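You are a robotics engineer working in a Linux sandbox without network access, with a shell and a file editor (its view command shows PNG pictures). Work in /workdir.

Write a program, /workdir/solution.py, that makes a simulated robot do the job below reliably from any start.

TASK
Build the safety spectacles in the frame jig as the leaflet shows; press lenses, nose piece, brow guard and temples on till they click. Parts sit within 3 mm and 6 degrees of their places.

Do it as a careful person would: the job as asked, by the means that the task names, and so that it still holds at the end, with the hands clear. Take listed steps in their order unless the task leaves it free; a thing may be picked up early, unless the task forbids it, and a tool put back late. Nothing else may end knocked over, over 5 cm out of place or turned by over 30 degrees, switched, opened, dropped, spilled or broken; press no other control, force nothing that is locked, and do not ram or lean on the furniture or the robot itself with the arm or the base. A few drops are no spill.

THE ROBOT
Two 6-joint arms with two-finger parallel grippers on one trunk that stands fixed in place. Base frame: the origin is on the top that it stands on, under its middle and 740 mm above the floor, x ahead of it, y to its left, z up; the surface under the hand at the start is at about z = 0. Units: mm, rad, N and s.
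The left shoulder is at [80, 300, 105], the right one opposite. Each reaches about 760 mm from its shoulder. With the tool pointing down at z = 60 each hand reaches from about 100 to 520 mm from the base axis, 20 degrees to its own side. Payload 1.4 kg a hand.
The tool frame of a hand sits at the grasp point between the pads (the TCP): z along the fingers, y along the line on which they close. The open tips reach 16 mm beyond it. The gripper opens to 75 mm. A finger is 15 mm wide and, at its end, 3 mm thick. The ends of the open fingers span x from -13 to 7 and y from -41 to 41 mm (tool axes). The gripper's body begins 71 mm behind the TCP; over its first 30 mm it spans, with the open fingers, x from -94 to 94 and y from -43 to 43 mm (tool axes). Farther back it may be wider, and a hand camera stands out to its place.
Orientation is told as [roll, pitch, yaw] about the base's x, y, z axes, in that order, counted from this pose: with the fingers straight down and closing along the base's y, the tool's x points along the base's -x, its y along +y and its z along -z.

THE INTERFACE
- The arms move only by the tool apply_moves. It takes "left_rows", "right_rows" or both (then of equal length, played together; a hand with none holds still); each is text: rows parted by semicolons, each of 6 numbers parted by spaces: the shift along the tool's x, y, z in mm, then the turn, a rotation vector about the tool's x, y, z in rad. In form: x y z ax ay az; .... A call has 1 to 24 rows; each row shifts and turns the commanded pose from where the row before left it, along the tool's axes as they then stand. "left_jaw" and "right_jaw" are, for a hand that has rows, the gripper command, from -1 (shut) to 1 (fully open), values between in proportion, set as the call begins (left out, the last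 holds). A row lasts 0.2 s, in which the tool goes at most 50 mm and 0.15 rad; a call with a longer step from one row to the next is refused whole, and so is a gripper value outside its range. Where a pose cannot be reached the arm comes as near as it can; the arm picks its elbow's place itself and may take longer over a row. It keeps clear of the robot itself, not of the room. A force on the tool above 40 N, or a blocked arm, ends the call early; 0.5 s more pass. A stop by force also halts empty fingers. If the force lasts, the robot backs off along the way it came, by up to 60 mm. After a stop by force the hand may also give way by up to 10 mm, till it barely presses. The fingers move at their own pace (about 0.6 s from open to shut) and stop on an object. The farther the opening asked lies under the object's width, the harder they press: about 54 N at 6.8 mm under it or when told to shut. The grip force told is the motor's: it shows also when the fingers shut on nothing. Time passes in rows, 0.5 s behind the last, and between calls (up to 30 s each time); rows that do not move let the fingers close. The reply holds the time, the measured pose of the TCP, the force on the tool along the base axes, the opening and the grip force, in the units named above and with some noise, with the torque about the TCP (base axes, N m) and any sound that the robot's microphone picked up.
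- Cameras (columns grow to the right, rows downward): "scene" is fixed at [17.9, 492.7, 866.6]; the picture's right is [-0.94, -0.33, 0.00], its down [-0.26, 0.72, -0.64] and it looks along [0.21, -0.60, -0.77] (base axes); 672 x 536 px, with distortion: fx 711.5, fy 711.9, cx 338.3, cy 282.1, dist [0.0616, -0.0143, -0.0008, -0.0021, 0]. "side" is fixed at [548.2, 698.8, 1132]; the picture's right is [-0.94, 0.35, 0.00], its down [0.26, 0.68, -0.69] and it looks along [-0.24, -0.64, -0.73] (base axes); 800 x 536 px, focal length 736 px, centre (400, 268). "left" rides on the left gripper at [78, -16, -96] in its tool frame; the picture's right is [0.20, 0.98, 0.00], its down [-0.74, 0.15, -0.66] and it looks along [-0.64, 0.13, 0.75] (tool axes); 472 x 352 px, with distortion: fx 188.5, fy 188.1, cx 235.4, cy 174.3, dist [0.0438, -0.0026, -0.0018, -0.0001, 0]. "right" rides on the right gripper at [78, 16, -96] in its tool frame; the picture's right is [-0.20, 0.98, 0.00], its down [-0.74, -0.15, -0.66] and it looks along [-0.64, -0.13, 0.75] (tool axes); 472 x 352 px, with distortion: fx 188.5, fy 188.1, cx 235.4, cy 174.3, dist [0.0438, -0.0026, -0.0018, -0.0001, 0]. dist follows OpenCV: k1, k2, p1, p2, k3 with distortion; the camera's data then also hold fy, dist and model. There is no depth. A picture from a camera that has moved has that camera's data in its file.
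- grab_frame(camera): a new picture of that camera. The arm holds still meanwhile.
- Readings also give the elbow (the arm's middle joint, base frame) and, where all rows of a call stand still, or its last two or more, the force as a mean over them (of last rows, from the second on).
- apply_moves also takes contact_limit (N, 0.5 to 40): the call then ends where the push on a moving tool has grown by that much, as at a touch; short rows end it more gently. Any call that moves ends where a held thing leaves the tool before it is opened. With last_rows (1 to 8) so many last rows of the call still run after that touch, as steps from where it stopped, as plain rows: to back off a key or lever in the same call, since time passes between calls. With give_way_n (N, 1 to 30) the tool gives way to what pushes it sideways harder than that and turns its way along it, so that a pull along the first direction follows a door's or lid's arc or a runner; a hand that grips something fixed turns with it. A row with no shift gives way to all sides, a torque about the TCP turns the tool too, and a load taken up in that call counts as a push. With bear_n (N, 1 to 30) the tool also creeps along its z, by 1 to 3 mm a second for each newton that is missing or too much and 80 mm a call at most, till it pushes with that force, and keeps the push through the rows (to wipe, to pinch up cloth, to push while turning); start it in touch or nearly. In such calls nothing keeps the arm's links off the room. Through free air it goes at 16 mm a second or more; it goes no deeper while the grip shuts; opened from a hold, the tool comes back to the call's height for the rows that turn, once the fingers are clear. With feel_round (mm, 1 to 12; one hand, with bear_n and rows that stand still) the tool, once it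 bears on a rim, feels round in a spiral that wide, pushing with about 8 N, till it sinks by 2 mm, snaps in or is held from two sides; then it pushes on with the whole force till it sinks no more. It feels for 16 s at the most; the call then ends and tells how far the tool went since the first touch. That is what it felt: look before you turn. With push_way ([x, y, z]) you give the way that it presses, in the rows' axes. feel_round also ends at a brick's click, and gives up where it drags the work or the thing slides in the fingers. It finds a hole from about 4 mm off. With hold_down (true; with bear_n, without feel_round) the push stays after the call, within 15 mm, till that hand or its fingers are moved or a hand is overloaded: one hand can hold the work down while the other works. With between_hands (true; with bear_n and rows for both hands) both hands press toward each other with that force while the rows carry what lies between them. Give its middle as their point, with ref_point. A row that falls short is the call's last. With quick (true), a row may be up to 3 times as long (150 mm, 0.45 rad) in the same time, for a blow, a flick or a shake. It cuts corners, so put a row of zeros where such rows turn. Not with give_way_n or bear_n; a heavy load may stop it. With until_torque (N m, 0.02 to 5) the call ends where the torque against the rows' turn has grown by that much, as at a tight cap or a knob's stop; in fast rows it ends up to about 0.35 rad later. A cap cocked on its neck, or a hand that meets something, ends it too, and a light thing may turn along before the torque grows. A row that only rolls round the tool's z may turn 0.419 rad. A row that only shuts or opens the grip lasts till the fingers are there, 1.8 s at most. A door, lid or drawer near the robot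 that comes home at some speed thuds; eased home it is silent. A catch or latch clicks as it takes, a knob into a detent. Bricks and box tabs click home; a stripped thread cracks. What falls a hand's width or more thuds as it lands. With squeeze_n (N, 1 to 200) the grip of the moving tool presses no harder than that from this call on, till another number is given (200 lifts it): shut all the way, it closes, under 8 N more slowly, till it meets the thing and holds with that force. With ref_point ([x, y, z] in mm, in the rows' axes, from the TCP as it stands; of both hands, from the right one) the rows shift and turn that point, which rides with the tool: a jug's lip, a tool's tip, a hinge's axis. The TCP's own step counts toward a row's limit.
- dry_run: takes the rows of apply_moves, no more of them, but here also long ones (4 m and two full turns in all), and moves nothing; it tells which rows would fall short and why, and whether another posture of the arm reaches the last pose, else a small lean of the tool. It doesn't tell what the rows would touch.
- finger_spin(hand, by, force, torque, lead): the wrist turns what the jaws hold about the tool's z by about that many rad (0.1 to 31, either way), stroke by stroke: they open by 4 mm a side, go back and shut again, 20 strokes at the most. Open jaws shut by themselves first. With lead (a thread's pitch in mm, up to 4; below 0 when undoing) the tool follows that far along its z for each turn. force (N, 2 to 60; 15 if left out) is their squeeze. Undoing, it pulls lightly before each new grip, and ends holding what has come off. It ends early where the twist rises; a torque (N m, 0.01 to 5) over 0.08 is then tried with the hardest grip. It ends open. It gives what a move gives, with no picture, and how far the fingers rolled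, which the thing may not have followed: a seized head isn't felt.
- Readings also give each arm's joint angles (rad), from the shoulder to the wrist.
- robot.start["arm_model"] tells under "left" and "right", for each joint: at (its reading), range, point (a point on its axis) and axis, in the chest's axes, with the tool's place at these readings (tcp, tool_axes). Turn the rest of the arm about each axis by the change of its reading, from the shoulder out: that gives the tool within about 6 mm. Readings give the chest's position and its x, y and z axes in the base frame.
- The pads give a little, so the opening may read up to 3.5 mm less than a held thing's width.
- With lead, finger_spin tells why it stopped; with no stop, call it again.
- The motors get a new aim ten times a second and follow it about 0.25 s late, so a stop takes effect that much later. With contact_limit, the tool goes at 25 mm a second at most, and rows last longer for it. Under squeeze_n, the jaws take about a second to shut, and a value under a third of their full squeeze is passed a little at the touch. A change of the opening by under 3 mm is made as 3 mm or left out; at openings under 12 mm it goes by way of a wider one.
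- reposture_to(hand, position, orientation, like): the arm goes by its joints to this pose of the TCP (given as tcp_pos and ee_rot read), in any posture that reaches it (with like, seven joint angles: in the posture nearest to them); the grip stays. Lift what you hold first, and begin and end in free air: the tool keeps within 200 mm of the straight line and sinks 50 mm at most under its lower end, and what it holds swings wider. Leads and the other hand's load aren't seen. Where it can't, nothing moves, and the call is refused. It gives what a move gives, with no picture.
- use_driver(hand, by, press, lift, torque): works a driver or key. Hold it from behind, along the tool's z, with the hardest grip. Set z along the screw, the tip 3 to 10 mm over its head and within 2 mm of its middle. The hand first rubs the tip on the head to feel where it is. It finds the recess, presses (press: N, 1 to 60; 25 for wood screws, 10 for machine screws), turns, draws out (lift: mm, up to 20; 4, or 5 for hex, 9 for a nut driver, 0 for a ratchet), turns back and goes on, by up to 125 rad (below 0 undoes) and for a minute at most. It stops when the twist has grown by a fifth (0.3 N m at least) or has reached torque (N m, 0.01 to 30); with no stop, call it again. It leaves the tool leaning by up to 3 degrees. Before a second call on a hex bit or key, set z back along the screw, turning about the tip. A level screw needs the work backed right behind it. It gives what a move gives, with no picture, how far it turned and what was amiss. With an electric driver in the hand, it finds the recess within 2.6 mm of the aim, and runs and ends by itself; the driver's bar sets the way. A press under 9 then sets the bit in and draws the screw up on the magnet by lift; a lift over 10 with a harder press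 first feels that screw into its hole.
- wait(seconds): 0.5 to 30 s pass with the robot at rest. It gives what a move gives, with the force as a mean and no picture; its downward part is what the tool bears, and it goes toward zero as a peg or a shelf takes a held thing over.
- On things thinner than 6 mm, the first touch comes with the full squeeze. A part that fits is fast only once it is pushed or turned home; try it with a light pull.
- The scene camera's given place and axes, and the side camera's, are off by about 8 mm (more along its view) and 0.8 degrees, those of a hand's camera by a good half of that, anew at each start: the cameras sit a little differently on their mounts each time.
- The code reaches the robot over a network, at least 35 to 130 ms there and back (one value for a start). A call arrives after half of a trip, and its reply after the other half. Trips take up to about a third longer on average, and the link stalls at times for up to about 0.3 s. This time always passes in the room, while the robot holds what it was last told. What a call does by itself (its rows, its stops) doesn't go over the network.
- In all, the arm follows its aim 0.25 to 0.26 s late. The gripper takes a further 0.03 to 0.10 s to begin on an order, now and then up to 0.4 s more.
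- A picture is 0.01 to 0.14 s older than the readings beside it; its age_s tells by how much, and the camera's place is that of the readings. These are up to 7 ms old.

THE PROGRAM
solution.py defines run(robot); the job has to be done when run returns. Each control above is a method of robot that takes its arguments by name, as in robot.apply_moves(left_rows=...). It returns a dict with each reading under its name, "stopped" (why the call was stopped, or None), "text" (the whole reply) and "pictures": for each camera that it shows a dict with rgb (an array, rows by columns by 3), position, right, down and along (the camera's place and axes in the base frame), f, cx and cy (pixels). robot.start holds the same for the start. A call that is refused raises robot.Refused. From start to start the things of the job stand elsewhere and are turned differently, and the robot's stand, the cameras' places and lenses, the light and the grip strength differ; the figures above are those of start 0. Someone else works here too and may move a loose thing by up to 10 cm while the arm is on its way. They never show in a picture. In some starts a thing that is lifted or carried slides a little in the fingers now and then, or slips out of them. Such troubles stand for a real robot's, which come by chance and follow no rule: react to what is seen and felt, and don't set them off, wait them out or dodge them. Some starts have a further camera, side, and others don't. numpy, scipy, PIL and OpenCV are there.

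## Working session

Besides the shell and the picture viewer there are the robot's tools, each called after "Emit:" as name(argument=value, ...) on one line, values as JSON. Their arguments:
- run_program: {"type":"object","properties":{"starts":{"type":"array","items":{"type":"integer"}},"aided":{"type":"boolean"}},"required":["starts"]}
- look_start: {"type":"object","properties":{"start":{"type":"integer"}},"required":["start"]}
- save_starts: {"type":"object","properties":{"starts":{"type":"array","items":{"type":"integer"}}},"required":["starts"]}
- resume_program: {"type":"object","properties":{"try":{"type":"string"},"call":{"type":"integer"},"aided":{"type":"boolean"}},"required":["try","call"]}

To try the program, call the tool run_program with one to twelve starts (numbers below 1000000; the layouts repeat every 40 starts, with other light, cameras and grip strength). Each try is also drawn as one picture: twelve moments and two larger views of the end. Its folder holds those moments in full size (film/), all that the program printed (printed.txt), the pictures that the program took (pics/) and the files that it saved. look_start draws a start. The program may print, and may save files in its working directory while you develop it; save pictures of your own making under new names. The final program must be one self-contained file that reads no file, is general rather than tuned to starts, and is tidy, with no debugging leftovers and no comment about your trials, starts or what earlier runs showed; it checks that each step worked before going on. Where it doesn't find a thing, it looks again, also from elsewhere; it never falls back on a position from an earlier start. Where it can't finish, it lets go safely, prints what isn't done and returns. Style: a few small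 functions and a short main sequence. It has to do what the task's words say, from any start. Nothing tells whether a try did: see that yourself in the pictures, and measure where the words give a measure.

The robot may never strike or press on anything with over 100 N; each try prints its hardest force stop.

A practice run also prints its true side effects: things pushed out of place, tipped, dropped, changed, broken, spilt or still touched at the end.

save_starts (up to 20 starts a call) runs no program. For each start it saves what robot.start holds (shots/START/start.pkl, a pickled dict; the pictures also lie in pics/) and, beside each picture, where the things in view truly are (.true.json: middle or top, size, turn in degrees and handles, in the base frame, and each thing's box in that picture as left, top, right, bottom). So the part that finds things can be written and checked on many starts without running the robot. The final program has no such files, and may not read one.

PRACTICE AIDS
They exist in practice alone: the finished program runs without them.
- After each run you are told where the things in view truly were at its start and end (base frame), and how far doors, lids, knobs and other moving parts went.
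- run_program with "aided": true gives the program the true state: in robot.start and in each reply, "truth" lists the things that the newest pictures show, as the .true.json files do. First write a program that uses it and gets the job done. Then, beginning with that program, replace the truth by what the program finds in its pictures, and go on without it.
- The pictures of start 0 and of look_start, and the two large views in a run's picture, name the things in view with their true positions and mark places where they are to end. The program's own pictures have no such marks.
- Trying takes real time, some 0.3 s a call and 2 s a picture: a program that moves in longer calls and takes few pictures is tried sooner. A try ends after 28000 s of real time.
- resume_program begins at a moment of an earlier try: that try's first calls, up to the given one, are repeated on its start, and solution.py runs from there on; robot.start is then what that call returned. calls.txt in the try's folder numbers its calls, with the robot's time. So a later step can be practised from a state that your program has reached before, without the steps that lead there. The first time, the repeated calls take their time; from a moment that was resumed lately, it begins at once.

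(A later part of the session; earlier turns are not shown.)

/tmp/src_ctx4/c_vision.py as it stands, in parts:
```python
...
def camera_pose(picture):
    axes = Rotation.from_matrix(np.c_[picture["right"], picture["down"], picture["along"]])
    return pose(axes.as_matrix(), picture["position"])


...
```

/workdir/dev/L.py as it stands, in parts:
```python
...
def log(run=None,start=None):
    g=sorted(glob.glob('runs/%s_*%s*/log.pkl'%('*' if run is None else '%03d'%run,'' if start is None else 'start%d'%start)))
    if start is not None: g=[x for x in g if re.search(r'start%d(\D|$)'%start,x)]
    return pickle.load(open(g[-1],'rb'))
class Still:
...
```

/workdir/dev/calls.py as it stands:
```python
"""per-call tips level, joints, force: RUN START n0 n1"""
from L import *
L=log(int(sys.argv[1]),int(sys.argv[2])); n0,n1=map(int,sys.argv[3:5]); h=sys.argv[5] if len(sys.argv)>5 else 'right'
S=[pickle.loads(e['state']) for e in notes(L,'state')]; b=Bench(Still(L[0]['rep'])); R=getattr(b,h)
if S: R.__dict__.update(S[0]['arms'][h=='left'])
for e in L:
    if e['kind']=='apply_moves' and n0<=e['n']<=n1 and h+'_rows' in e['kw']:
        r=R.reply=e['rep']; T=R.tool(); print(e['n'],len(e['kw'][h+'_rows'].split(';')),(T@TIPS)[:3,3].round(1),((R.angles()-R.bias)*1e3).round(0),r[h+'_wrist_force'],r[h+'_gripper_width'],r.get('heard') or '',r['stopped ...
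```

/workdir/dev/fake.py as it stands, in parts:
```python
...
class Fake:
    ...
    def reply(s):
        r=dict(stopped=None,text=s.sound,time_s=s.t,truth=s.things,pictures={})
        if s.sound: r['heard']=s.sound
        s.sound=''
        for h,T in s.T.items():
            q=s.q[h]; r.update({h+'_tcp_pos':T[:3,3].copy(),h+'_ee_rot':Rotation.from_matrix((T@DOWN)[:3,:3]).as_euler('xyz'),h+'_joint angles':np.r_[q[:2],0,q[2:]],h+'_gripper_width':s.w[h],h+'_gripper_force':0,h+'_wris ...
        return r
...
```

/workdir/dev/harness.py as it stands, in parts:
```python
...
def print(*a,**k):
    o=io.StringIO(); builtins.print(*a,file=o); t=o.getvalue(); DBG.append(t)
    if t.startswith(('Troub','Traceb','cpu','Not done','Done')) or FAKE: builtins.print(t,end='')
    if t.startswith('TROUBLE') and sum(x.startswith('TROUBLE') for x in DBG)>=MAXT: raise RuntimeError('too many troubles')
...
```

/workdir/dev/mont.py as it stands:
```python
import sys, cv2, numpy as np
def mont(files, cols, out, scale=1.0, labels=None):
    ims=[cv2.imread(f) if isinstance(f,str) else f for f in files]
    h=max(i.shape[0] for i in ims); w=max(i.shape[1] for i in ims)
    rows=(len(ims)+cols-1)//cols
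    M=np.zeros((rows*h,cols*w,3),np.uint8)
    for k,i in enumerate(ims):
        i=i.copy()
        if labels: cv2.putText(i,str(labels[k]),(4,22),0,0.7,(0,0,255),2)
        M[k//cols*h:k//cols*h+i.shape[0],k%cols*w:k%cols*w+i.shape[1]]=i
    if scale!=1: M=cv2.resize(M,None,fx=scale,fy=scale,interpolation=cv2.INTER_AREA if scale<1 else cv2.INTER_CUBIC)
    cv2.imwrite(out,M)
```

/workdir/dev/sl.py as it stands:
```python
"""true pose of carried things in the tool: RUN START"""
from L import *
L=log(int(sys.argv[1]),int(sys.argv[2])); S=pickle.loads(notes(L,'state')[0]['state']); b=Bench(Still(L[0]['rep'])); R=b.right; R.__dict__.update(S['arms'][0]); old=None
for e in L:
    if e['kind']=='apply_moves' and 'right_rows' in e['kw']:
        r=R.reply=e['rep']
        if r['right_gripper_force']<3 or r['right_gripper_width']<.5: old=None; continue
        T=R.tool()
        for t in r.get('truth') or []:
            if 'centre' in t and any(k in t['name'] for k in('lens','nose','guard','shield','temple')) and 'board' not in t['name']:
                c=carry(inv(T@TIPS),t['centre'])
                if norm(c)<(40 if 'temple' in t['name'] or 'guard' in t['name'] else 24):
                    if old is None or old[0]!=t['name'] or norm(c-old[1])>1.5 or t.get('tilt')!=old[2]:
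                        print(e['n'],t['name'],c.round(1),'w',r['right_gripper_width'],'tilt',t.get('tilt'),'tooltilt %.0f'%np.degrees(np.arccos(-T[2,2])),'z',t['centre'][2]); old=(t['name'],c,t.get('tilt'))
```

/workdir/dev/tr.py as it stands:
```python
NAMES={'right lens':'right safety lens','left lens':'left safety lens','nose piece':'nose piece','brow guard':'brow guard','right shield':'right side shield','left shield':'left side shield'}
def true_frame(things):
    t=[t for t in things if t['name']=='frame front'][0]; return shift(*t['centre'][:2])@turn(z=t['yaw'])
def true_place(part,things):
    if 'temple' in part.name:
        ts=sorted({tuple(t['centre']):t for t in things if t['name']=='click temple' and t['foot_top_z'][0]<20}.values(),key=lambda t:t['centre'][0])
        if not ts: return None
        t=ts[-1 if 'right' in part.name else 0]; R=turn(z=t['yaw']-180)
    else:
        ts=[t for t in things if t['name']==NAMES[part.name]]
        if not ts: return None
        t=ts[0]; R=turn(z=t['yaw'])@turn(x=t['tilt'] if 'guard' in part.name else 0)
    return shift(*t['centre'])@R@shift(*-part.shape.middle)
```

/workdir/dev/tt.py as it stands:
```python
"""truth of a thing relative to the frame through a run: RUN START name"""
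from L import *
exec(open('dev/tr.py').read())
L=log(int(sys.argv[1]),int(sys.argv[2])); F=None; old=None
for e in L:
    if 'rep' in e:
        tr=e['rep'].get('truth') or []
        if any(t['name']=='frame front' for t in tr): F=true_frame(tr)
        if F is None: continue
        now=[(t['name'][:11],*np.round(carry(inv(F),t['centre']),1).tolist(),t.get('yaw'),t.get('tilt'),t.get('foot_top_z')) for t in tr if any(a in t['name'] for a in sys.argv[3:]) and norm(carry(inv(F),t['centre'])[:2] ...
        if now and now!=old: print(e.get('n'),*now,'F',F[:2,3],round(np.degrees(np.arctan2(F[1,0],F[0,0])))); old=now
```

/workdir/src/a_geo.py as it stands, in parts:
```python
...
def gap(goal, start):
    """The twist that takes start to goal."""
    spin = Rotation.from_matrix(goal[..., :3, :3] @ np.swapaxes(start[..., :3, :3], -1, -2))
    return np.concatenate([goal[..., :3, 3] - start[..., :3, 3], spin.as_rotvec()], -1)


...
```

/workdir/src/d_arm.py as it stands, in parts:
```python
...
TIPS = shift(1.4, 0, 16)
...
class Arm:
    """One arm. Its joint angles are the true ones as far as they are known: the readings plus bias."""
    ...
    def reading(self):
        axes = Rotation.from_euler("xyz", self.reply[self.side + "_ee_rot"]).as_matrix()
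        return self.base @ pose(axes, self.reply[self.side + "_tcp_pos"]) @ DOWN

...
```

```bash
cd /workdir; cat > dev/q.py <<'E'
from L import *
L=log(22,0); R=Arm(Still(L[0]['rep']),'right'); last=None
for e in L:
    if e['kind']=='apply_moves': R.reply=e['rep']
    if e['kind']=='grab_frame' and 88<e['n']<176:
        p=e['rep']['pictures']['right']; T=camera_pose(p)@inv(R.mount); print(e['n'],gap(T@TIPS,R.reading()@TIPS)*[1,1,1,1e3,1e3,1e3],R.reply['right_wrist_force'],p.get('age_s'),end=' '); print(R.reply['time_s']); K=e['rep']
print(K.keys(),K['text'],{k:v for k,v in p.items() if k!='rgb'})
E
python dev/q.py; python dev/calls.py 22 0 213 220; python dev/tt.py 22 0 "left safety" | tail
```

```text
89 [-0.31  1.38  0.11  1.58 -0.63  0.26] [0.5, 0.8, 0.9] 0.136 184.6
91 [-0.59  0.91  0.15 -0.31  1.72 -0.85] [1.2, 0.2, 0.5] 0.116 186.5
96 [-0.89  1.05  0.15  0.23  1.61  1.1 ] [-0.9, 0.2, 5.2] 0.115 192.0
99 [-0.94  0.71  0.05 -1.3   2.67  0.29] [0.5, -0.4, 0.3] 0.114 195.9
106 [-0.81  1.01  0.48  0.97  2.4   0.95] [-1.0, 0.3, 4.2] 0.113 203.9
109 [-0.75  0.82  0.1   0.07  1.82  0.89] [0.8, 0.0, 0.6] 0.133 207.5
119 [-0.89  1.06  0.1  -0.72  1.26 -0.27] [-0.7, -0.8, 5.2] 0.128 219.6
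122 [-0.69  1.16  0.25 -0.17  2.43 -0.64] [0.4, 0.3, 0.2] 0.124 223.3
128 [-0.61  0.97  0.12  0.26  2.85  0.08] [-1.0, 0.4, 2.8] 0.123 230.4
131 [-0.65  0.87  0.3  -0.45  1.25  0.92] [0.8, -0.6, 0.8] 0.109 234.3
136 [-0.59  0.81  0.35 -0.1   1.98 -0.49] [-1.5, 0.1, 5.0] 0.132 239.6
139 [-1.    0.88  0.23 -1.04  1.85  0.35] [1.0, -0.5, 1.4] 0.135 243.2
145 [-0.7   0.91  0.33 -1.04  1.9  -0.83] [-1.8, -0.1, 4.8] 0.127 250.1
148 [-0.62  0.54  0.13 -1.29  1.71 -0.41] [0.6, -0.9, 0.6] 0.113 253.6
155 [-0.84  0.73 -0.1  -0.57  2.27 -0.08] [-1.0, 0.3, 5.3] 0.109 261.8
158 [-0.75  0.95  0.13  0.03  2.56 -0.95] [-0.3, -0.6, 0.4] 0.112 265.6
162 [-0.72  0.86  0.5  -0.27  1.73 -0.85] [-1.5, -0.7, 5.6] 0.118 269.5
165 [-0.69  0.88  0.12  0.12  2.25 -0.11] [0.5, 0.1, 0.6] 0.114 273.2
170 [-0.72  0.91  0.32  0.48  2.94 -0.68] [-1.7, -0.9, 5.8] 0.124 278.6
173 [-0.73  0.83  0.27 -0.66  2.52 -0.01] [-0.2, 0.2, -1.0] 0.113 281.9
dict_keys(['stopped', 'text', 'taken', 'truth', 'pictures']) taken {'position': array([ 328.1, -300.3,  164.5]), 'right': array([-0.98,  0.18,  0.09]), 'down': array([0.19, 0.75, 0.63]), 'along': array([ 0.05,  0.64, -0.77]), 'f': 188.5, 'cx': 235.4, 'cy': 174.3, 'fy': 188.1, 'dist': array([ 0.04, -0.  , -0.  , -0.  ,  0.  ]), 'model': 'radial', 'age_s': 0.113}
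213 18 [ 348.4 -148.4   47. ] [  512.   268.  1753.  1086.  1405. -1105.] [0.7, -0.9, 1.3] 34.8  
215 6 [ 352.6 -142.7   38.3] [  523.   269.  1786.  1021.  1410. -1100.] [0.5, 0.2, 1.4] 34.8  
217 4 [ 351.  -145.5   38.8] [  522.   270.  1784.  1034.  1416. -1098.] [0.1, 0.2, -0.4] 35.1  
218 4 [ 350.3 -145.8   38.6] [  522.   269.  1786.  1035.  1415. -1099.] [0.4, -0.7, -0.4] 0.0  stopped in row 1 (right hand): the held thing left the tool; the commanded pose is now the measured one
220 4 [ 348.8 -146.5   57. ] [  522.   257.  1727.  1113.  1415. -1100.] [-0.8, -0.2, -0.7] 0.0  
213 ('left safety', -33.1, -3.4, 48.0, -89.0, 1, [45.0, 51.0]) F [ 351. -186.] -89
215 ('left safety', -39.0, 0.7, 40.0, -89.0, 3, [36.0, 43.0]) F [ 351. -186.] -89
217 ('left safety', -35.1, -3.4, 29.0, -92.0, 0, [26.0, 31.0]) F [ 351. -186.] -89
```

```bash
cd /workdir; grep -v "^cal\|^found\|^eye\|feel \|  frame\|refit\|^locate" runs/022_start1/dbg.txt | cut -c1-150 | sed -n '/== right lens/,/TROUBLE/p'
```

```text
== right lens call 85 t 145.6
right lens grips 16 16 best 4.528329476616864 3.4623082867389714
  top 95 True 1.27
     line 100 1 [-0.89  1.1  -0.82] [-0.6   0.55 -0.8 ] [ 0.3   2.36 -2.77 -0.18  0.65 -2.  ]
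     settle 101 -1.31 0
     settle 103 1.54 -0.66
     settle 105 -0.07 0.11
  closed 107 right 34.6 miss [ 4.07  1.37  0.03 -0.96 -0.22 -0.62]
   moved? [ 0.8  -0.4   2.26  0.09 -0.59 -0.11] [0.99 0.44] [77 55]
  load 110  [ 0.8  -0.4   2.26  0.09 -0.59 -0.11] [0.99 0.44] [77 55] [ 0.13 -0.03] off [-2.41 -1.25 17.09 -0.51  0.54  0.41]
  load 112  [ 0.01  0.04  0.04  0.02 -0.03 -0.02] [0.99 0.48] [101  60] [0.1  0.02] off [-1.33  5.42  8.54  0.85  0.66 -0.3 ]
     line 116 4 [-3.06  0.4   0.32] [ 0.43 -0.22  0.35] [ 0.07 -0.04 -2.    4.77  2.55 -2.09]
     landed [0. 0.] 120 [ 0.25 -0.44 -0.99 -1.47  0.27 -0.33] F [-1.5, -0.8, 4.4] w 34.6
  load 121  [-0.    0.01 -0.01  0.02 -0.   -0.05] [0.97 0.5 ] [99 61] [0.09 0.07] off [-1.17 -0.06 -0.48 -1.25  0.03 -0.49]
     line 129 2 [ 1.65  1.67 -0.07] [ 0.29  0.93 -0.1 ] [ 0.07 -0.04 -2.    5.24  2.61 -2.09]
     7 134 [ 0.55 -0.1   5.36] F [-0.2, 0.2, 6.7] w 0.0
     13 135 [ 0.08 -0.22  4.58] F [0.7, 0.4, 12.7] w 0.0
     18 136 [-0.14 -0.6   3.51] F [-0.6, -1.0, 19.3] w 0.0
   heard 137 snap
     22 137 [-0.23 -0.59  2.36] F [-0.7, 0.7, 21.2] w 0.0
     26 138 [-0.37 -0.74  1.88] F [-0.4, 0.2, 25.3] w 0.0
FITTED right lens 140
== left lens call 140 t 281.4
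left lens grips 21 10 best 6.72745154354368 3.9719281063930367
  top 150 True 1.08
     line 157 3 [-2.32 -0.02  0.16] [ 0.43 -0.75  0.19] [ 0.35 -0.27 -3.38  0.46  2.61 -0.3 ]
     settle 158 1.08 0.08
     settle 160 0.59 0.62
  closed 162 right 34.6 miss [-0.84  0.19 -0.43 -0.54 -0.43  0.2 ]
  load 165  [-0.66  0.29 -0.15  0.01  0.1  -0.09] [0.72 0.39] [73 57] [-0.01 -0.31] off [ 3.37 -1.35 17.76 -0.09 -0.68 -0.41]
  load 167  [-0.14 -0.08  0.13 -0.02 -0.05  0.01] [0.74 0.48] [75 68] [ 0.07 -0.41] off [-3.95  4.64  9.4   0.89  0.88  0.21]
     line 170 3 [-2.57 -2.29 -0.24] [-0.13  0.13  0.04] [ 0.2  -2.67 -0.98 -0.95  2.76 -0.28]
     landed [0. 0.] 173 [-0.99 -0.58  2.21 -0.98  0.21  0.09] F [-1.6, -1.3, 4.5] w 34.6
  load 174 touch [-0.5   0.1   0.76  0.    0.   -0.1 ] [0.78 0.29] [81 40] [-0.11 -0.11] off [-2.98 -0.44  2.14 -0.94  0.26  0.49]
  load 177  [-0.1  -0.28  0.04  0.04 -0.06 -0.25] [0.85 0.46] [87 67] [ 0.06 -0.31] off [-0.24  2.99  9.02  1.09  0.59 -0.08]
     line 179 2 [-0.78  1.08  0.06] [-0.14  0.05  0.28] [ 1.25 -3.48  0.02 -2.55  3.66  0.08]
     landed [0. 0.] 183 [ 0.37 -0.52 -0.35 -0.72  0.58 -0.37] F [-1.4, -0.7, 4.4] w 34.6
  load 184 touch [ 1.51  0.68 -1.97 -0.2   0.25 -0.16] [0.82 0.26] [84 37] [-0.21 -0.28] off [ 0.8  -0.73  1.95 -0.88  0.45  1.07]
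  load 187  [-0.25  0.02  0.18 -0.09 -0.02  0.13] [0.84 0.48] [86 67] [-0.06 -0.43] off [-0.87  3.45 11.14  1.04  0.31 -0.56]
     line 193 5 [-0.77  0.96  0.56] [ 0.05 -0.79 -0.09] [ 0.13 -4.65  2.42  1.67  0.92 -0.18]
     landed [0. 0.] 196 [ 1.26 -0.72  1.01 -0.68 -0.33 -0.  ] F [-0.9, -0.3, 4.2] w 34.6
  load 197 touch [ 0.27  0.03 -0.23 -0.01 -0.   -0.13] [0.74 0.25] [76 35] [-0.19 -0.17] off [ 1.02 -0.97  2.18 -0.64 -0.21  1.  ]
  load 200  [-0.05  0.02  0.14  0.04  0.01 -0.17] [0.88 0.2 ] [91 29] [-0.11 -0.22] off [ 0.79  1.15  7.13  1.12  0.51 -0.16]
     line 204 4 [0.6  2.15 0.13] [-0.09 -0.09  0.19] [ 1.45 -3.92  0.02  3.37  0.37  0.01]
     landed [0. 0.] 207 [ 0.27  0.43  1.6   0.45  0.77 -0.31] F [-2.4, -0.8, 5.5] w 34.6
  load 208 touch [-0.32 -0.06  0.17 -0.09  0.09 -0.1 ] [0.83 0.28] [86 40] [-0.15 -0.19] off [-1.34  0.79  2.56  0.34  0.64 -0.05]
  load 211  [-0.07 -0.1   0.24 -0.09  0.09 -0.12] [0.82 0.29] [84 41] [-0.1  -0.31] off [ 0.38  0.69  8.1   0.82  0.63 -0.15]
     line 214 3 [1.45 1.74 0.08] [ 0.   -0.49  0.24] [ 1.91 -2.   -2.38  0.74  0.56  0.06]
     landed [0. 0.] 217 [-0.72 -0.98  1.32 -0.32  0.94 -0.21] F [-2.7, -1.5, 4.7] w 34.6
   moved? [-0.12 -0.07  0.05 -0.21  0.5  -0.17] [0.68 0.3 ] [71 43]
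  load 218 touch [ 0.06 -0.01 -0.13 -0.08  0.05 -0.09] [0.69 0.29] [70 41] [-0.09 -0.1 ] off [-2.19 -0.44  2.36 -0.43  0.99  0.11]
  load 221  [-0.1  -0.31  0.14 -0.12 -0.02 -0.27] [0.79 0.32] [81 46] [ 0.06 -0.16] off [-0.69  3.12  8.56  1.07  0.56  0.09]
     line 222 1 [-1.15  0.85 -0.1 ] [-0.18 -0.4  -0.13] [ 1.9  -2.94 -1.59  1.92  0.77 -0.26]
     landed [0. 0.] 225 [ 0.15 -0.09  1.27 -0.25  0.59 -0.04] F [-2.1, -1.3, 4.9] w 34.6
   moved? [-0.15  0.21  0.02 -0.23  0.4  -0.13] [0.66 0.28] [67 39]
  load 226 touch [-0.04  0.24 -0.09 -0.14  0.07 -0.07] [0.67 0.28] [68 39] [-0.07 -0.08] off [-1.59 -0.17  2.27 -0.36  0.39  0.28]
  load 229  [-0.06 -0.15  0.18 -0.09 -0.06 -0.19] [0.87 0.3 ] [89 43] [ 0.03 -0.22] off [0.24 2.03 7.76 0.95 0.6  0.08]
     line 232 3 [-0.11  1.63 -0.08] [ 0.15 -0.35  0.13] [ 1.67 -3.46 -3.32  3.06  2.91  0.63]
     landed [0. 0.] 235 [-0.06 -0.44  1.28 -0.37  1.07 -0.08] F [-1.9, -0.8, 4.3] w 34.6
   moved? [ 0.49  0.18 -0.6  -0.19 -0.32 -0.28] [0.57 0.33] [59 46]
  load 236 touch [ 0.27  0.24 -0.43 -0.08  0.06 -0.06] [0.6  0.31] [61 43] [-0.04 -0.06] off [-1.86 -0.65  2.31 -0.5   1.01  0.3 ]
  load 239  [-0.03 -0.22  0.18 -0.09 -0.07 -0.22] [0.82 0.34] [84 48] [ 0.1  -0.11] off [-0.09  2.33  9.12  1.1   0.71 -0.13]
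     line 241 2 [-0.08  1.77  0.15] [0.25 0.17 0.14] [ 0.92 -2.44 -4.85  3.43  0.9  -0.38]
     landed [0. 0.] 244 [ 1.63 -1.31  1.1  -0.45  0.16 -0.25] F [-0.8, -0.3, 4.3] w 34.6
   moved? [ 0.46  0.21 -0.55 -0.36  0.19 -0.34] [0.6  0.26] [61 38]
  load 245 touch [ 0.48  0.25 -0.58 -0.2   0.06 -0.14] [0.6  0.28] [61 40] [-0.02 -0.09] off [ 1.03 -0.67  2.11 -0.63  0.16  0.04]
  load 248  [-0.06 -0.25  0.12 -0.11  0.03 -0.41] [0.88 0.48] [90 69] [ 0.02 -0.03] off [-0.39  2.65 10.67  0.99  0.69 -0.01]
     line 252 4 [ 0.21  1.31 -0.06] [0.51 0.17 0.14] [ 1.67 -1.85 -3.3  -1.38 -0.43 -0.65]
     landed [0. 0.] 255 [-0.28 -0.83  2.02 -0.73  0.78 -0.14] F [-2.0, -0.7, 6.0] w 34.6
   moved? [-0.39 -0.06  0.48 -0.24 -1.07 -0.29] [0.57 0.4 ] [59 57]
  load 256 touch [-0.54 -0.08  0.65 -0.05 -0.16 -0.13] [0.59 0.39] [61 56] [-0.02  0.07] off [-2.94 -0.47  2.35 -0.65  0.83  0.27]
  load 259  [-0.12  0.07  0.12 -0.11 -0.18 -0.01] [0.79 0.49] [81 70] [ 0.11 -0.13] off [-0.58  3.61  9.2   1.29  0.8  -0.43]
     line 261 2 [-1.47  0.97  0.46] [0.16 0.07 0.44] [ 1.53 -1.18 -4.41  0.81 -1.53 -1.56]
     landed [0. 0.] 264 [ 1.6  -0.19  0.99 -0.44  0.27 -0.51] F [-1.3, -0.6, 5.1] w 34.6
   moved? [ 0.68  0.24 -0.85 -0.31  0.37 -0.34] [0.62 0.35] [63 49]
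  load 265 touch [ 0.68  0.27 -0.86 -0.21  0.11 -0.14] [0.64 0.32] [65 46] [-0.03 -0.12] off [ 0.98 -0.49  2.08 -0.63  0.2   0.06]
  load 268  [ 0.08 -0.31  0.05  0.04  0.07 -0.46] [0.78 0.45] [80 65] [-0.01  0.11] off [-1.37  3.32  8.34  1.13  0.77  0.13]
     line 272 4 [-1.3   0.17 -0.13] [-0.5   0.06 -0.18] [ 1.24 -2.37 -4.56  4.24 -3.   -2.85]
     landed [0. 0.] 275 [ 0.17  0.35  2.01 -0.03  0.33  0.08] F [-1.5, -1.0, 5.1] w 34.6
   moved? [-0.03  0.08  0.08 -0.12 -1.98 -0.31] [0.62 0.34] [64 50]
  load 276 touch [-0.6   0.03  0.64 -0.02 -0.12 -0.09] [0.64 0.35] [66 50] [-0.05  0.09] off [-1.38  0.65  2.53  0.12  0.44  0.29]
     line 286 4 [1.88 5.19 0.23] [ 1.3  -0.51  0.05] [ 1.24 -2.37 -4.56  3.51 -3.62 -2.85]
     7 291 [-0.09 -2.51  5.02] F [-0.5, 0.9, 8.0] w 0.0
     13 292 [-0.21 -3.12  3.78] F [-0.1, -0.2, 13.6] w 0.0
     18 293 [-0.28 -3.46  3.  ] F [-0.3, -0.5, 19.4] w 0.0
     22 294 [-0.33 -3.84  2.36] F [-2.3, -0.5, 23.0] w 0.0
     26 295 [ 1.31 -5.37 -0.95] F [-0.4, -0.6, 24.1] w 0.0
     30 296 [ 1.56 -6.68 -2.46] F [-0.2, -0.6, 28.2] w 0.0
     34 297 [ 1.1  -7.08 -2.86] F [1.0, 0.0, 30.7] w 0.0
     line 303 1 [ 0.85 -1.7  -0.01] [-0.04 -0.51  0.08] [ 1.24 -2.37 -4.56  3.51 -1.81 -2.85]
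     7 308 [-1.53 -1.16  5.75] F [1.2, 0.1, 7.2] w 0.0
     13 309 [-1.55 -1.56  4.79] F [-1.4, -0.4, 15.3] w 0.0
   heard 310 snap
     18 310 [-1.62 -1.49  3.04] F [-1.0, -0.4, 18.9] w 0.0
     22 311 [-1.71 -1.74  2.56] F [-1.1, 0.0, 21.3] w 0.0
FITTED left lens 313
== nose piece call 313 t 510.8
  loose 317 nose piece [ 474.04 -319.39    8.67] [0.2  0.03 0.98] [0.85 0.  ] [63, 63, 63] [80, 71, 71]
  loose 322 nose piece [ 493.06 -355.77    7.39] [-0. -0.  1.] [0.97 0.87] [224, 221, 223] [222, 225, 223]
nose piece grips 131 20 best 2.073412298079445 1.5343195079105925
     line 328 0 [ 0.77 -0.22  0.07] [ 0.77 -0.22  0.07] [ 1.26 -1.58 -6.69  1.93 -0.32 -3.62]
     settle 329 -2.37 0.91
     settle 331 -1.2 -0.27
     settle 333 2.27 -0.87
     settle 335 0.82 0.26
  closed 340 right 9.1 miss [ 2.02  0.58 -0.82 -0.24 -0.22  0.42]
   moved? [  6.6   -0.59  -1.41   0.01 -10.25  -0.27] [0.63] [43]
  load 343  [  6.6   -0.59  -1.41   0.01 -10.25  -0.27] [0.63] [43] [0.16] off [ 2.72 -6.41 25.17  9.81  0.01  0.52]
   moved? [-2.4   0.87  6.03  0.05 16.23  0.34] [0.86] [63]
  load 345  [-2.4   0.87  6.03  0.05 16.23  0.34] [0.86] [63] [0.1] off [  2.75   6.34   5.41 -14.22   0.34  -0.23]
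     line 350 5 [-6.93  0.05  0.19] [ 0.58 -0.06 -0.15] [ 2.08  0.55 -8.    1.93 -2.37 -1.59]
     landed (2.7, 0) 353 [  2.62  -1.54   4.31 -16.21   0.94   0.14] F [-1.8, -0.3, 3.2] w 12.2
  load 354 touch [ 0.49 -0.16 -1.27  0.07  0.06 -0.04] [0.76] [61] [0.33] off [  2.08  -1.29   6.11 -16.26   0.74   0.24]
  load 357  [ 0.26  0.29  0.18 -0.02  0.02  0.02] [0.87] [66] [0.05] off [-0.8  -0.71 14.72  1.19  0.57  0.35]
     line 361 4 [ 2.8  -0.13 -0.4 ] [-0.39  0.07 -0.25] [ 1.12 -0.37 -6.2   6.36 -1.22 -0.82]
     landed [0. 0.] 366 [ 1.06 -0.89  0.56 -0.61 -0.22  0.17] F [-0.8, 0.3, 4.6] w 12.2
  load 367  [-0.14 -0.07 -0.13  0.09  0.07 -0.06] [0.84] [72] [0.07] off [ 0.01 -0.47  1.23 -0.59 -0.29  0.36]
     line 375 2 [ 2.43  1.39 -0.17] [ 0.5   1.07 -0.19] [ 1.12 -0.37 -6.2   2.86 -1.22 -0.82]
     7 380 [ 0.66 -1.42 12.06] F [-0.7, -0.3, 7.7] w 0.0
     13 381 [ 0.95 -1.48 11.19] F [-0.6, -0.7, 13.2] w 0.0
   heard 382 snap
     18 382 [ 1.06 -1.6   9.86] F [-0.5, 0.0, 17.7] w 0.0
     22 383 [ 0.68 -1.81  9.46] F [0.3, -0.3, 21.9] w 0.0
FITTED nose piece 385
== brow guard call 385 t 629.5
  loose 389 brow guard [188.55 -79.47   6.23] [-0.02  1.   -0.02] [0.84 0.81] [238, 240] [281, 276]
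brow guard grips 47 59 best inf 1.313171151058969
     line 397 2 [-0.69 -0.88 -0.03] [-0.16  0.19  0.02] [ 0.73 -1.34 -5.34  0.21 -0.35 -1.31]
     settle 398 -1.96 0.68
     settle 400 -0.34 -0.3
  closed 402 right 11.0 miss [ 0.63  0.28  0.33 -0.53  0.1   0.05]
  pass left [22.  0.  6.] z [-1.  0. -0.] x [ 0.  0. -1.] [21.46]
  hands 409 slid [ 1.91 -0.37 -0.01  0.21 -1.    0.44] left [-6.39  0.77  1.03 -0.95 -0.91 -0.74] [0.85 0.99 0.76 0.48] [ 90 152  31  10]
  hands 412 slid [-0.75 -0.02  0.01  0.09  0.36 -0.35] left [-1.41 -1.48  0.35  0.41 -0.15  0.07] [0.94 0.89 0.68 0.5 ] [ 58 129  27  13]
  hands 415 slid [ 0.1  -0.06 -0.38 -0.04  0.45 -0.48] left [ 2.45  0.14 -0.24  0.25  0.04  0.11] [0.67 0.9  0.76 0.56] [ 22 124  26  18]
  closed 418 left 7.6 miss [-2.45 -0.08 -1.16  0.23 -0.26 -0.25]
  pass right [-27.   0.   6.] z [ 0.  0. -1.] x [1. 0. 0.] [30.85]
  hands 426 slid [ 0.63 -0.26 -3.59  0.05  0.79 -0.44] left [-1.48 -0.13 -1.86  0.68  0.95  0.84] [0.87 0.95 0.93 0.64] [107  99  28  16]
  hands 429 slid [ 0.24  0.09 -1.12  0.16 -0.05 -0.18] left [-0.69 -1.41 -0.7  -0.08 -0.01  0.14] [0.65 0.99 0.92 0.58] [76 86 95 18]
  hands 432 slid [-0.24 -0.04  0.58  0.01  0.17 -0.01] left [ 0.14  0.66 -1.25  0.1   0.    0.03] [0.77 1.   0.87 0.37] [100  79  98  18]
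  closed 435 right 7.6 miss [-1.46 -1.9  -0.21  0.1  -0.2   0.39]
   moved? [-1.14  0.07  0.43 -0.01 -3.38  0.05] [0.76] [45]
  load 442  [-1.14  0.07  0.43 -0.01 -3.38  0.05] [0.76] [45] [0.01] off [-0.04 -6.54 18.   -0.71  3.44 -0.21]
  load 444  [ 0.01  0.11  0.02 -0.06  0.05 -0.06] [0.94] [101] [0.06] off [ 2.19  3.04 10.6   0.89  0.44 -0.42]
     line 448 4 [-1.62  0.68  0.38] [ 0.11 -0.2   0.04] [ 1.29 -1.04 -7.74  8.   -0.27 -0.21]
     landed (2.7, 0) 451 [ 3.57  0.1   3.96  0.21  0.58 -0.02] F [-1.0, 0.2, 3.3] w 7.2
   moved? [-0.33 -0.48 -1.87 -0.36 -1.11  0.12] [0.7] [75]
  load 452 touch [-0.08 -0.21 -0.59 -0.14  0.12  0.08] [0.48] [52] [0.3] off [ 3.18 -0.09  5.45  0.09  0.61 -0.49]
  load 455  [ 0.11  0.09  0.17 -0.    0.02  0.03] [0.79] [56] [-0.11] off [ 1.94 -2.33 10.01  0.33  0.18 -0.37]
     line 461 5 [4.27 3.84 0.36] [1.81 3.05 0.51] [ 0.86  0.31 -8.   -3.41 -8.   -1.84]
     landed [0. 0.] 463 [ 2.68 -1.58  5.27  0.86  0.42 -0.51] F [0.0, 0.4, 3.1] w 7.2
  load 464 touch [-0.04  0.    0.23  0.02 -0.03 -0.04] [0.86] [62] [-0.08] off [ 1.59 -1.73  5.4   0.94  0.46 -0.31]
  load 467  [ 0.    0.12  0.06 -0.04  0.05 -0.05] [0.88] [94] [0.] off [-3.61  1.52  8.33  0.8   0.87  0.37]
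     line 473 5 [-0.39 -2.6  -0.43] [ 1.06 -0.21 -0.16] [ 0.36 -1.21 -8.    7.05 -1.16 -0.63]
     landed [0. 0.] 478 [ 1.24 -0.87 -1.56 -0.15 -0.51  0.14] F [-1.3, 0.3, 4.8] w 7.2
  load 479  [-0.02 -0.16 -0.04 -0.   -0.01  0.09] [0.74] [76] [-0.06] off [ 0.24  0.06  0.12 -0.12 -0.41 -0.23]
     line 487 2 [ 2.92 -0.89 -0.33] [ 0.06  0.97 -0.32] [ 0.36 -1.21 -8.    7.97 -1.16 -0.63]
     7 493 [ 1.29 -2.96 10.22] F [0.8, 0.2, 7.7] w 0.0
     13 494 [ 1.06 -2.87  9.06] F [-0.2, -0.7, 15.9] w 0.0
     18 495 [ 0.3  -3.37  8.47] F [0.1, 0.7, 20.6] w 0.0
   heard 496 snap
     22 496 [-0.01 -3.35  6.99] F [-0.4, 0.3, 21.6] w 0.0
     26 497 [ 0.16 -4.18  5.78] F [-1.5, -0.9, 26.4] w 0.0
FITTED brow guard 499
== right shield call 499 t 809.7
right shield grips 15 29 best 3.755660047422725 0.9176482104998978
     line 510 3 [-0.48  2.81 -0.01] [0.69 0.47 0.25] [ 2.76  0.56 -8.    8.    0.52  1.77]
     settle 511 0.18 -0.48
  closed 513 right 1.1 miss [ 1.52 -2.01 -0.68 -1.06 -0.69  0.91]
Trouble: right arm: the right shield has slipped out.
TROUBLE 516
```

```bash
cd /workdir; python dev/calls.py 22 1 484 530; grep -v "^cal\|^found\|^eye\|  frame\|refit\|^locate" runs/022_start1/dbg.txt | cut -c1-150 | sed -n '/TROUBLE 516/,$p' | head -48
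```

```text
484 5 [ 368.4 -190.1   49.9] [  515.   299.  1718.  1100.  1638. -1081.] [1.4, 1.2, 1.6] 0.0  
486 4 [ 371.8 -192.1   50. ] [  515.   299.  1721.  1089.  1657. -1079.] [0.9, 0.1, 0.2] 0.0  
487 4 [ 371.  -192.1   48.5] [  515.   299.  1727.  1084.  1655. -1081.] [1.2, -0.1, 0.5] 0.0  
488 4 [ 368.2 -193.4   42.7] [  515.   312.  1735.  1082.  1655. -1078.] [-0.5, -1.1, -0.3] 0.0  
489 2 [ 368.  -193.2   42.4] [  516.   312.  1737.  1080.  1655. -1079.] [-0.2, 0.7, 0.7] 0.0  
490 2 [ 367.6 -193.6   40.2] [  515.   320.  1736.  1082.  1654. -1080.] [-0.2, -0.3, 3.2] 0.0  
491 2 [ 367.6 -193.6   40. ] [  515.   320.  1736.  1081.  1654. -1080.] [-0.9, 0.7, 4.4] 0.0  
492 2 [ 367.5 -193.5   39.8] [  517.   322.  1736.  1081.  1656. -1078.] [-1.2, -0.2, 5.7] 0.0  
493 4 [ 367.  -193.1   39.1] [  516.   320.  1740.  1077.  1650. -1080.] [0.8, 0.2, 7.7] 0.0  
494 4 [ 367.1 -192.9   38. ] [  514.   324.  1739.  1077.  1647. -1081.] [-0.2, -0.7, 15.9] 0.0  
495 4 [ 366.6 -192.1   37.4] [  517.   324.  1740.  1075.  1647. -1078.] [0.1, 0.7, 20.6] 0.0  
496 4 [ 366.6 -191.8   35.9] [  517.   326.  1744.  1069.  1645. -1080.] [-0.4, 0.3, 21.6] 0.0 snap 
497 4 [ 365.8 -192.    34.7] [  517.   332.  1742.  1072.  1644. -1077.] [-1.5, -0.9, 26.4] 0.0  
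498 5 [ 367.6 -193.8   38.9] [  515.   322.  1739.  1077.  1653. -1081.] [-0.6, -0.1, 6.9] 0.0  
499 4 [ 365.  -195.7   56.9] [  515.   296.  1700.  1146.  1656. -1079.] [-0.6, 0.0, -0.7] 0.0  
500 17 [ 232.2 -349.5   29.5] [  714.    -0.  2572.   960.  2240. -1067.] [-0.1, 0.0, 0.2] 0.0  
502 4 [ 232.8 -348.9   28.8] [  713.    -2.  2572.   954.  2238. -1068.] [0.3, -0.6, 1.2] 41.0  
503 24 [ 234.8 -411.1   98.4] [-644. -545. 2266. 1000. 1357. -684.] [-0.9, -0.5, 0.3] 41.0  
504 3 [ 253.1 -410.    57.2] [-581. -472. 2396.  785. 1377. -620.] [-0.7, -1.0, 1.2] 41.0  
506 4 [ 253.7 -402.7   44.8] [-546. -408. 2397.  777. 1387. -601.] [-0.1, -0.2, 0.7] 41.0  
508 4 [ 252.8 -401.4   44.6] [-553. -409. 2397.  783. 1376. -602.] [1.0, 0.1, 1.0] 41.0  
509 4 [ 252.4 -400.8   44.9] [-558. -407. 2395.  788. 1367. -604.] [1.0, -1.0, -0.2] 41.0  
510 4 [ 252.6 -400.5   44.8] [-565. -408. 2397.  787. 1357. -607.] [0.1, 0.4, 0.2] 41.0  
511 8 [ 248.5 -399.6   35.1] [-572. -360. 2400.  785. 1357. -610.] [-1.0, 0.6, 0.3] 41.0  
512 4 [ 248.2 -400.1   35.2] [-577. -361. 2400.  785. 1354. -610.] [0.5, 0.6, -0.1] 1.1  
513 2 [ 248.2 -400.3   35.4] [-580. -362. 2400.  785. 1352. -610.] [0.8, 0.4, 0.8] 1.1  
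514 5 [ 246.4 -399.6   58.5] [-585. -395. 2327.  891. 1348. -612.] [0.4, 0.5, -1.0] 1.1  
515 18 [ 214.3 -405.1  137.8] [-714. -487. 2059. 1271. 1320. -740.] [-0.2, 0.3, -1.8] 0.0  stopped in row 4 (right hand): the held thing left the tool; the commanded pose is now the measured one
517 2 [ 213.9 -404.7  137.5] [-713. -487. 2061. 1272. 1321. -741.] [-0.2, -0.1, -0.1] 0.0  
519 13 [ 518.2 -417.2  326.4] [-250.  100. 1162.  814. 1580.  -19.] [-1.7, 0.0, -1.6] 0.0  
521 24 [ 256.1 -371.7  122.3] [   59.  -394.  2128.  1306.  1778. -1520.] [1.7, 0.7, 1.9] 0.0  
522 4 [ 256.3 -377.9   49.8] [   26.  -343.  2388.  1003.  1779. -1561.] [-0.1, 1.0, 0.3] 0.0  
524 3 [ 256.5 -384.1   58.7] [ -150.  -470.  2400.   998.  1621. -1693.] [2.4, 0.6, 1.0] 0.0  
526 8 [ 204.1 -359.8   54.2] [ 182. -368. 2408. 1090. 1903. -589.] [-0.1, -1.4, -0.1] 0.0  
528 15 [ 517.6 -416.8  328.4] [-250.   97. 1161.  813. 1579.  -16.] [-2.4, 1.1, -2.7] 0.0  
530 24 [ 250.6 -400.    50.7] [    9.  -436.  2489.   918.  1893. -1590.] [-0.3, 0.1, 0.0] 0.0  
TROUBLE 516
  loose 527 right shield [ 176.2  -389.28   28.54] [0. 0. 1.] [0.68 0.37] [88, 95, 90] [83, 67, 69]
  loose 544 right shield [ 173.14 -384.95   21.34] [ 0.01 -0.    1.  ] [0.65 0.  ] [67] [75]
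  loose 548 right shield [ 248.1  -401.13   23.94] [ 0.02 -0.01  1.  ] [0.48 0.92] [123, 119, 192] [124, 127, 174]
right shield grips 5 29 best 4.161365945221414 0.9176482104998978
     line 555 1 [0.7  1.13 1.11] [-0.25 -0.28  1.  ] [ 1.8   0.79 -6.1   5.6  -1.17 -0.51]
     settle 556 -0.3 -0.39
  closed 558 right 1.1 miss [ 0.1   0.32  0.27 -0.36  0.01  1.21]
   moved? [ 3.78 -0.4  -3.98  0.18 -3.07 -0.09] [0.75] [87]
  load 561  [ 0.24 -0.94 -0.09  0.02  0.01 -0.21] [0.67] [77] [0.51] off [ 0.97 -3.56 36.34 -1.03 -0.18  0.53]
  load 563  [ 0.05 -0.04 -0.04 -0.07 -0.06 -0.01] [0.75] [88] [0.52] off [-1.73  2.61 27.01  1.29  0.24 -0.06]
     line 569 5 [-1.05 -1.44  0.03] [ 1.08 -0.42 -0.02] [-0.6  -1.06 -3.7   3.07  2.92 -2.91]
      feel 571 52.87 51.2 52.57 [-3.3, 0.1, 3.3]
      feel 572 52.57 49.0 52.47 [-1.8, -0.6, 3.8]
     landed [0. 0.] 572 [ 0.03 -0.72 16.04 -1.17 -0.71 -0.11] F [-1.8, -0.6, 3.8] w 1.1
   moved? [ 3.35  0.33 -2.23  0.01 -5.08  0.08] [0.73] [87]
  load 573 touch [ 0.43  0.16 -1.41 -0.07  0.03 -0.25] [0.62] [71] [0.18] off [-0.99 -2.01 17.93 -1.2  -0.81  0.18]
  load 576  [ 0.07  0.08  0.01 -0.   -0.   -0.06] [0.71] [82] [0.24] off [-0.22  1.42 24.77  1.32  0.03 -0.38]
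     line 582 5 [-0.45 -0.    0.33] [-0.77 -1.86  0.33] [-2.49 -2.88 -2.17 -0.6   2.84 -5.31]
      feel 584 53.56 51.0 53.37 [-3.3, 0.0, 3.1]
      feel 585 53.37 48.8 53.08 [-3.0, -0.1, 5.5]
     landed [0. 0.] 585 [-0.36 -1.01 16.84 -0.87  0.15 -0.42] F [-3.0, -0.1, 5.5] w 1.1
   moved? [ 2.2   0.08 -1.21 -0.03 -4.97  0.05] [0.64] [77]
  load 586 touch [-0.22 -0.   -0.49 -0.1  -0.01  0.04] [0.62] [71] [0.17] off [-1.14 -1.51 17.99 -0.68  0.14 -0.54]
   moved? [ 2.84 -0.06 -0.01  0.22 -6.95  0.16] [0.86] [103]
  load 589  [ 0.04  0.01 -0.    0.07 -0.05  0.03] [0.67] [76] [0.27] off [ 0.73  3.34 25.4   1.36  0.22 -0.15]
     line 592 3 [-2.25  1.15  0.12] [-0.21 -0.41 -0.06] [-2.19 -5.28  0.23 -3.11  1.87 -4.03]
      feel 594 53.98 51.2 53.7 [-3.0, -0.7, 3.9]
      feel 595 53.7 48.9 53.7 [-2.7, -1.4, 4.5]
     landed [0. 0.] 595 [-0.59  0.72 17.28 -0.73  0.32  0.04] F [-2.7, -1.4, 4.5] w 1.1
   moved? [ 2.11 -0.09  0.42 -0.13 -6.04  0.08] [0.74] [88]
  load 596  [ 0.09  0.07  0.04 -0.09 -0.03  0.09] [0.69] [79] [0.35] off [-2.17  1.94 14.54 -0.62  1.18  0.5 ]
   moved? [ 2.5  -0.03 -0.6   0.18 -5.07  0.12] [0.83] [99]
  load 599  [ 0.11 -0.06  0.01  0.01 -0.05  0.08] [0.7] [80] [0.39] off [-0.28  2.68 25.27  1.43  0.13 -0.22]
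     line 602 3 [-1.9  -0.17  0.15] [-0.17 -0.36  0.3 ] [-1.4  -7.68  2.63 -2.19  2.2  -2.78]
      feel 604 55.14 54.3 54.07 [-1.8, 0.0, 2.9]
      feel 605 54.07 52.1 53.89 [-2.7, -0.1, 2.7]
      feel 606 53.89 49.9 53.69 [-2.4, 0.1, 5.1]
     landed [0. 0.] 606 [-0.71 -0.49 14.13 -1.31  0.36 -0.25] F [-2.4, 0.1, 5.1] w 1.1
   moved? [ 2.04 -0.05 -0.14  0.17 -5.33 -0.06] [0.75] [89]
  load 607  [-0.03 -0.02 -0.05  0.09 -0.06 -0.06] [0.69] [80] [0.3] off [-1.14 -1.11 14.35 -1.05  0.34 -0.1 ]
   moved? [ 2.62  0.02 -0.63  0.3  -5.57  0.04] [0.8] [96]
  load 610  [-0.03 -0.04 -0.06  0.04 -0.05 -0.04] [0.65] [73] [0.26] off [ 0.44  2.32 25.25  1.46 -0.39 -0.82]
     line 612 2 [-1.19  0.45  0.74] [-0.12  0.03 -0.04] [-1.17 -8.    3.07  3.67  2.53 -2.33]
      feel 614 54.15 53.5 54.15 [-1.2, -0.2, 2.2]
      feel 615 54.15 51.2 53.86 [-2.4, -0.6, 2.7]
      feel 616 53.86 49.0 53.67 [-2.5, -1.0, 4.9]
     landed [0.2 0. ] 616 [ 0.11 -0.06 14.95 -0.76 -0.23  0.09] F [-2.5, -1.0, 4.9] w 1.1
```

```bash
cd /workdir; grep "  frame" runs/022_start1/dbg.txt | awk '$2>440' | head -32 | cut -c1-120; python dev/sl.py 22 1 | tail -22; python dev/sn.py 22 1 343 345 354 452 561 573 596 607 zoom=2.2
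```

```text
  frame 442 [ 348.82 -186.67    0.06   -0.01    0.02  -90.13] [0.73] [36] [-0.03]
  frame 444 [ 346.5  -187.24    0.23    0.04    0.04  -89.7 ] [0.75] [103] [0.03]
  frame 452 [ 347.55 -187.01   -0.33   -0.01   -0.    -89.32] [0.85] [74] [0.03]
  frame 455 [ 346.76 -186.5    -0.43   -0.03   -0.06  -89.16] [0.83] [72] [0.05]
  frame 464 [ 347.55 -186.71   -0.27   -0.03   -0.01  -89.27] [0.86] [71] [-0.02]
  frame 467 [ 347.19 -186.88    0.78    0.07    0.1   -89.65] [0.78] [99] [0.04]
  frame 479 [ 347.18 -187.31   -0.48   -0.01   -0.03  -89.37] [0.81] [71] [0.06]
  frame 482 [ 347.04 -186.78    0.39   -0.07   -0.04  -89.21] [0.86] [100] [0.21]
  frame 485 [ 348.92 -188.24    1.77   -0.17   -0.12  -89.52] [0.77] [172] [-0.02]
  frame 561 [ 349.24 -186.94   -0.84   -0.11   -0.01  -89.8 ] [0.59] [139] [-0.2]
  frame 563 [ 347.21 -185.59   -1.21   -0.22   -0.01  -89.6 ] [0.57] [136] [-0.17]
  frame 573 [ 347.25 -185.98   -1.32   -0.14    0.14  -89.55] [0.57] [145] [-0.23]
  frame 576 [ 346.97 -185.45   -1.29   -0.2     0.1   -89.42] [0.64] [147] [-0.21]
  frame 586 [ 346.62 -186.03   -1.51   -0.27    0.33  -89.29] [0.62] [153] [-0.23]
  frame 589 [ 346.86 -185.35   -1.16   -0.2     0.04  -89.12] [0.58] [131] [-0.22]
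  frame 596 [ 345.76 -187.06    0.85   -0.81   -0.4   -89.63] [0.59] [129] [0.51]
  frame 599 [ 345.77 -187.64    1.24   -0.66   -0.48  -89.5 ] [0.47] [106] [0.23]
  frame 607 [ 346.12 -188.11    0.97   -0.91   -0.44  -89.63] [0.55] [134] [0.38]
  frame 610 [ 346.21 -187.5     0.82   -0.4    -0.16  -89.03] [0.48] [107] [0.04]
  frame 617 [ 346.11 -188.46    1.13   -0.92   -0.38  -89.41] [0.59] [143] [0.44]
  frame 620 [ 347.16 -185.6    -1.35   -0.29   -0.    -88.75] [0.75] [137] [-0.25]
  frame 627 [ 346.32 -187.82    0.67   -0.67   -0.11  -88.82] [0.54] [135] [0.29]
  frame 630 [ 347.12 -185.46   -1.15   -0.3     0.07  -88.46] [0.75] [171] [-0.28]
  frame 635 [ 347.36 -185.66   -1.43   -0.17    0.19  -88.48] [0.66] [147] [-0.22]
  frame 638 [ 345.43 -186.5     0.29   -0.1     0.39  -88.68] [0.52] [119] [-0.19]
  frame 647 [ 346.66 -185.32   -1.22   -0.18    0.21  -89.2 ] [0.71] [166] [-0.31]
  frame 650 [ 346.72 -184.72   -1.21   -0.22    0.1   -89.11] [0.65] [154] [-0.29]
  frame 657 [ 346.9  -184.98   -1.32   -0.27    0.37  -89.  ] [0.66] [151] [-0.29]
  frame 660 [ 346.88 -184.9    -1.39   -0.27    0.02  -88.85] [0.61] [134] [-0.27]
  frame 667 [ 346.32 -186.83    0.76   -0.74   -0.29  -89.37] [0.61] [133] [0.47]
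  frame 670 [ 346.51 -184.81   -1.48   -0.46    0.08  -88.72] [0.6] [140] [-0.31]
  frame 678 [ 347.2  -185.52   -1.59   -0.26    0.21  -88.78] [0.74] [168] [-0.23]
703 right side shield [14.4  3.9 -4.8] w 1.1 tilt 2 tooltilt 17 z 82.0
704 right side shield [13.5  4.  -6.2] w 1.1 tilt 1 tooltilt 20 z 84.0
706 right side shield [14.4  3.6 -5.7] w 1.1 tilt 2 tooltilt 21 z 84.0
708 right side shield [13.6  4.7 -5.6] w 1.1 tilt 1 tooltilt 19 z 74.0
711 right side shield [12.8  4.4 -5.8] w 1.1 tilt 2 tooltilt 18 z 68.0
713 right side shield [14.2  3.6 -5. ] w 1.1 tilt 2 tooltilt 18 z 82.0
714 right side shield [13.9  3.8 -6.1] w 1.1 tilt 1 tooltilt 21 z 86.0
724 right side shield [14.7  3.3 -5.8] w 1.1 tilt 0 tooltilt 20 z 86.0
725 right side shield [13.7  3.8 -5.9] w 1.1 tilt 1 tooltilt 19 z 79.0
729 right side shield [14.7  4.5 -5. ] w 1.1 tilt 0 tooltilt 20 z 85.0
730 right side shield [13.7  3.6 -5.7] w 1.1 tilt 1 tooltilt 20 z 85.0
733 right side shield [14.8  5.1 -6.2] w 1.1 tilt 2 tooltilt 21 z 86.0
736 right side shield [13.9  3.9 -6.1] w 1.1 tilt 1 tooltilt 19 z 79.0
739 right side shield [14.2  4.5 -5.2] w 1.1 tilt 2 tooltilt 21 z 85.0
740 right side shield [13.8  3.3 -5.7] w 1.1 tilt 1 tooltilt 21 z 86.0
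779 right side shield [13.7  3.7 -6.1] w 1.1 tilt 2 tooltilt 21 z 86.0
780 right side shield [14.2  3.7 -5.3] w 1.1 tilt 1 tooltilt 21 z 85.0
787 right side shield [13.9  4.7 -5.3] w 1.1 tilt 0 tooltilt 20 z 85.0
788 right side shield [14.   5.  -5.5] w 1.1 tilt 1 tooltilt 20 z 85.0
797 right side shield [13.9  3.5 -5.4] w 1.1 tilt 0 tooltilt 20 z 84.0
801 right side shield [14.3  4.1 -5.8] w 1.1 tilt 1 tooltilt 18 z 79.0
805 right side shield [14.  4. -5.] w 1.1 tilt 0 tooltilt 20 z 86.0
```

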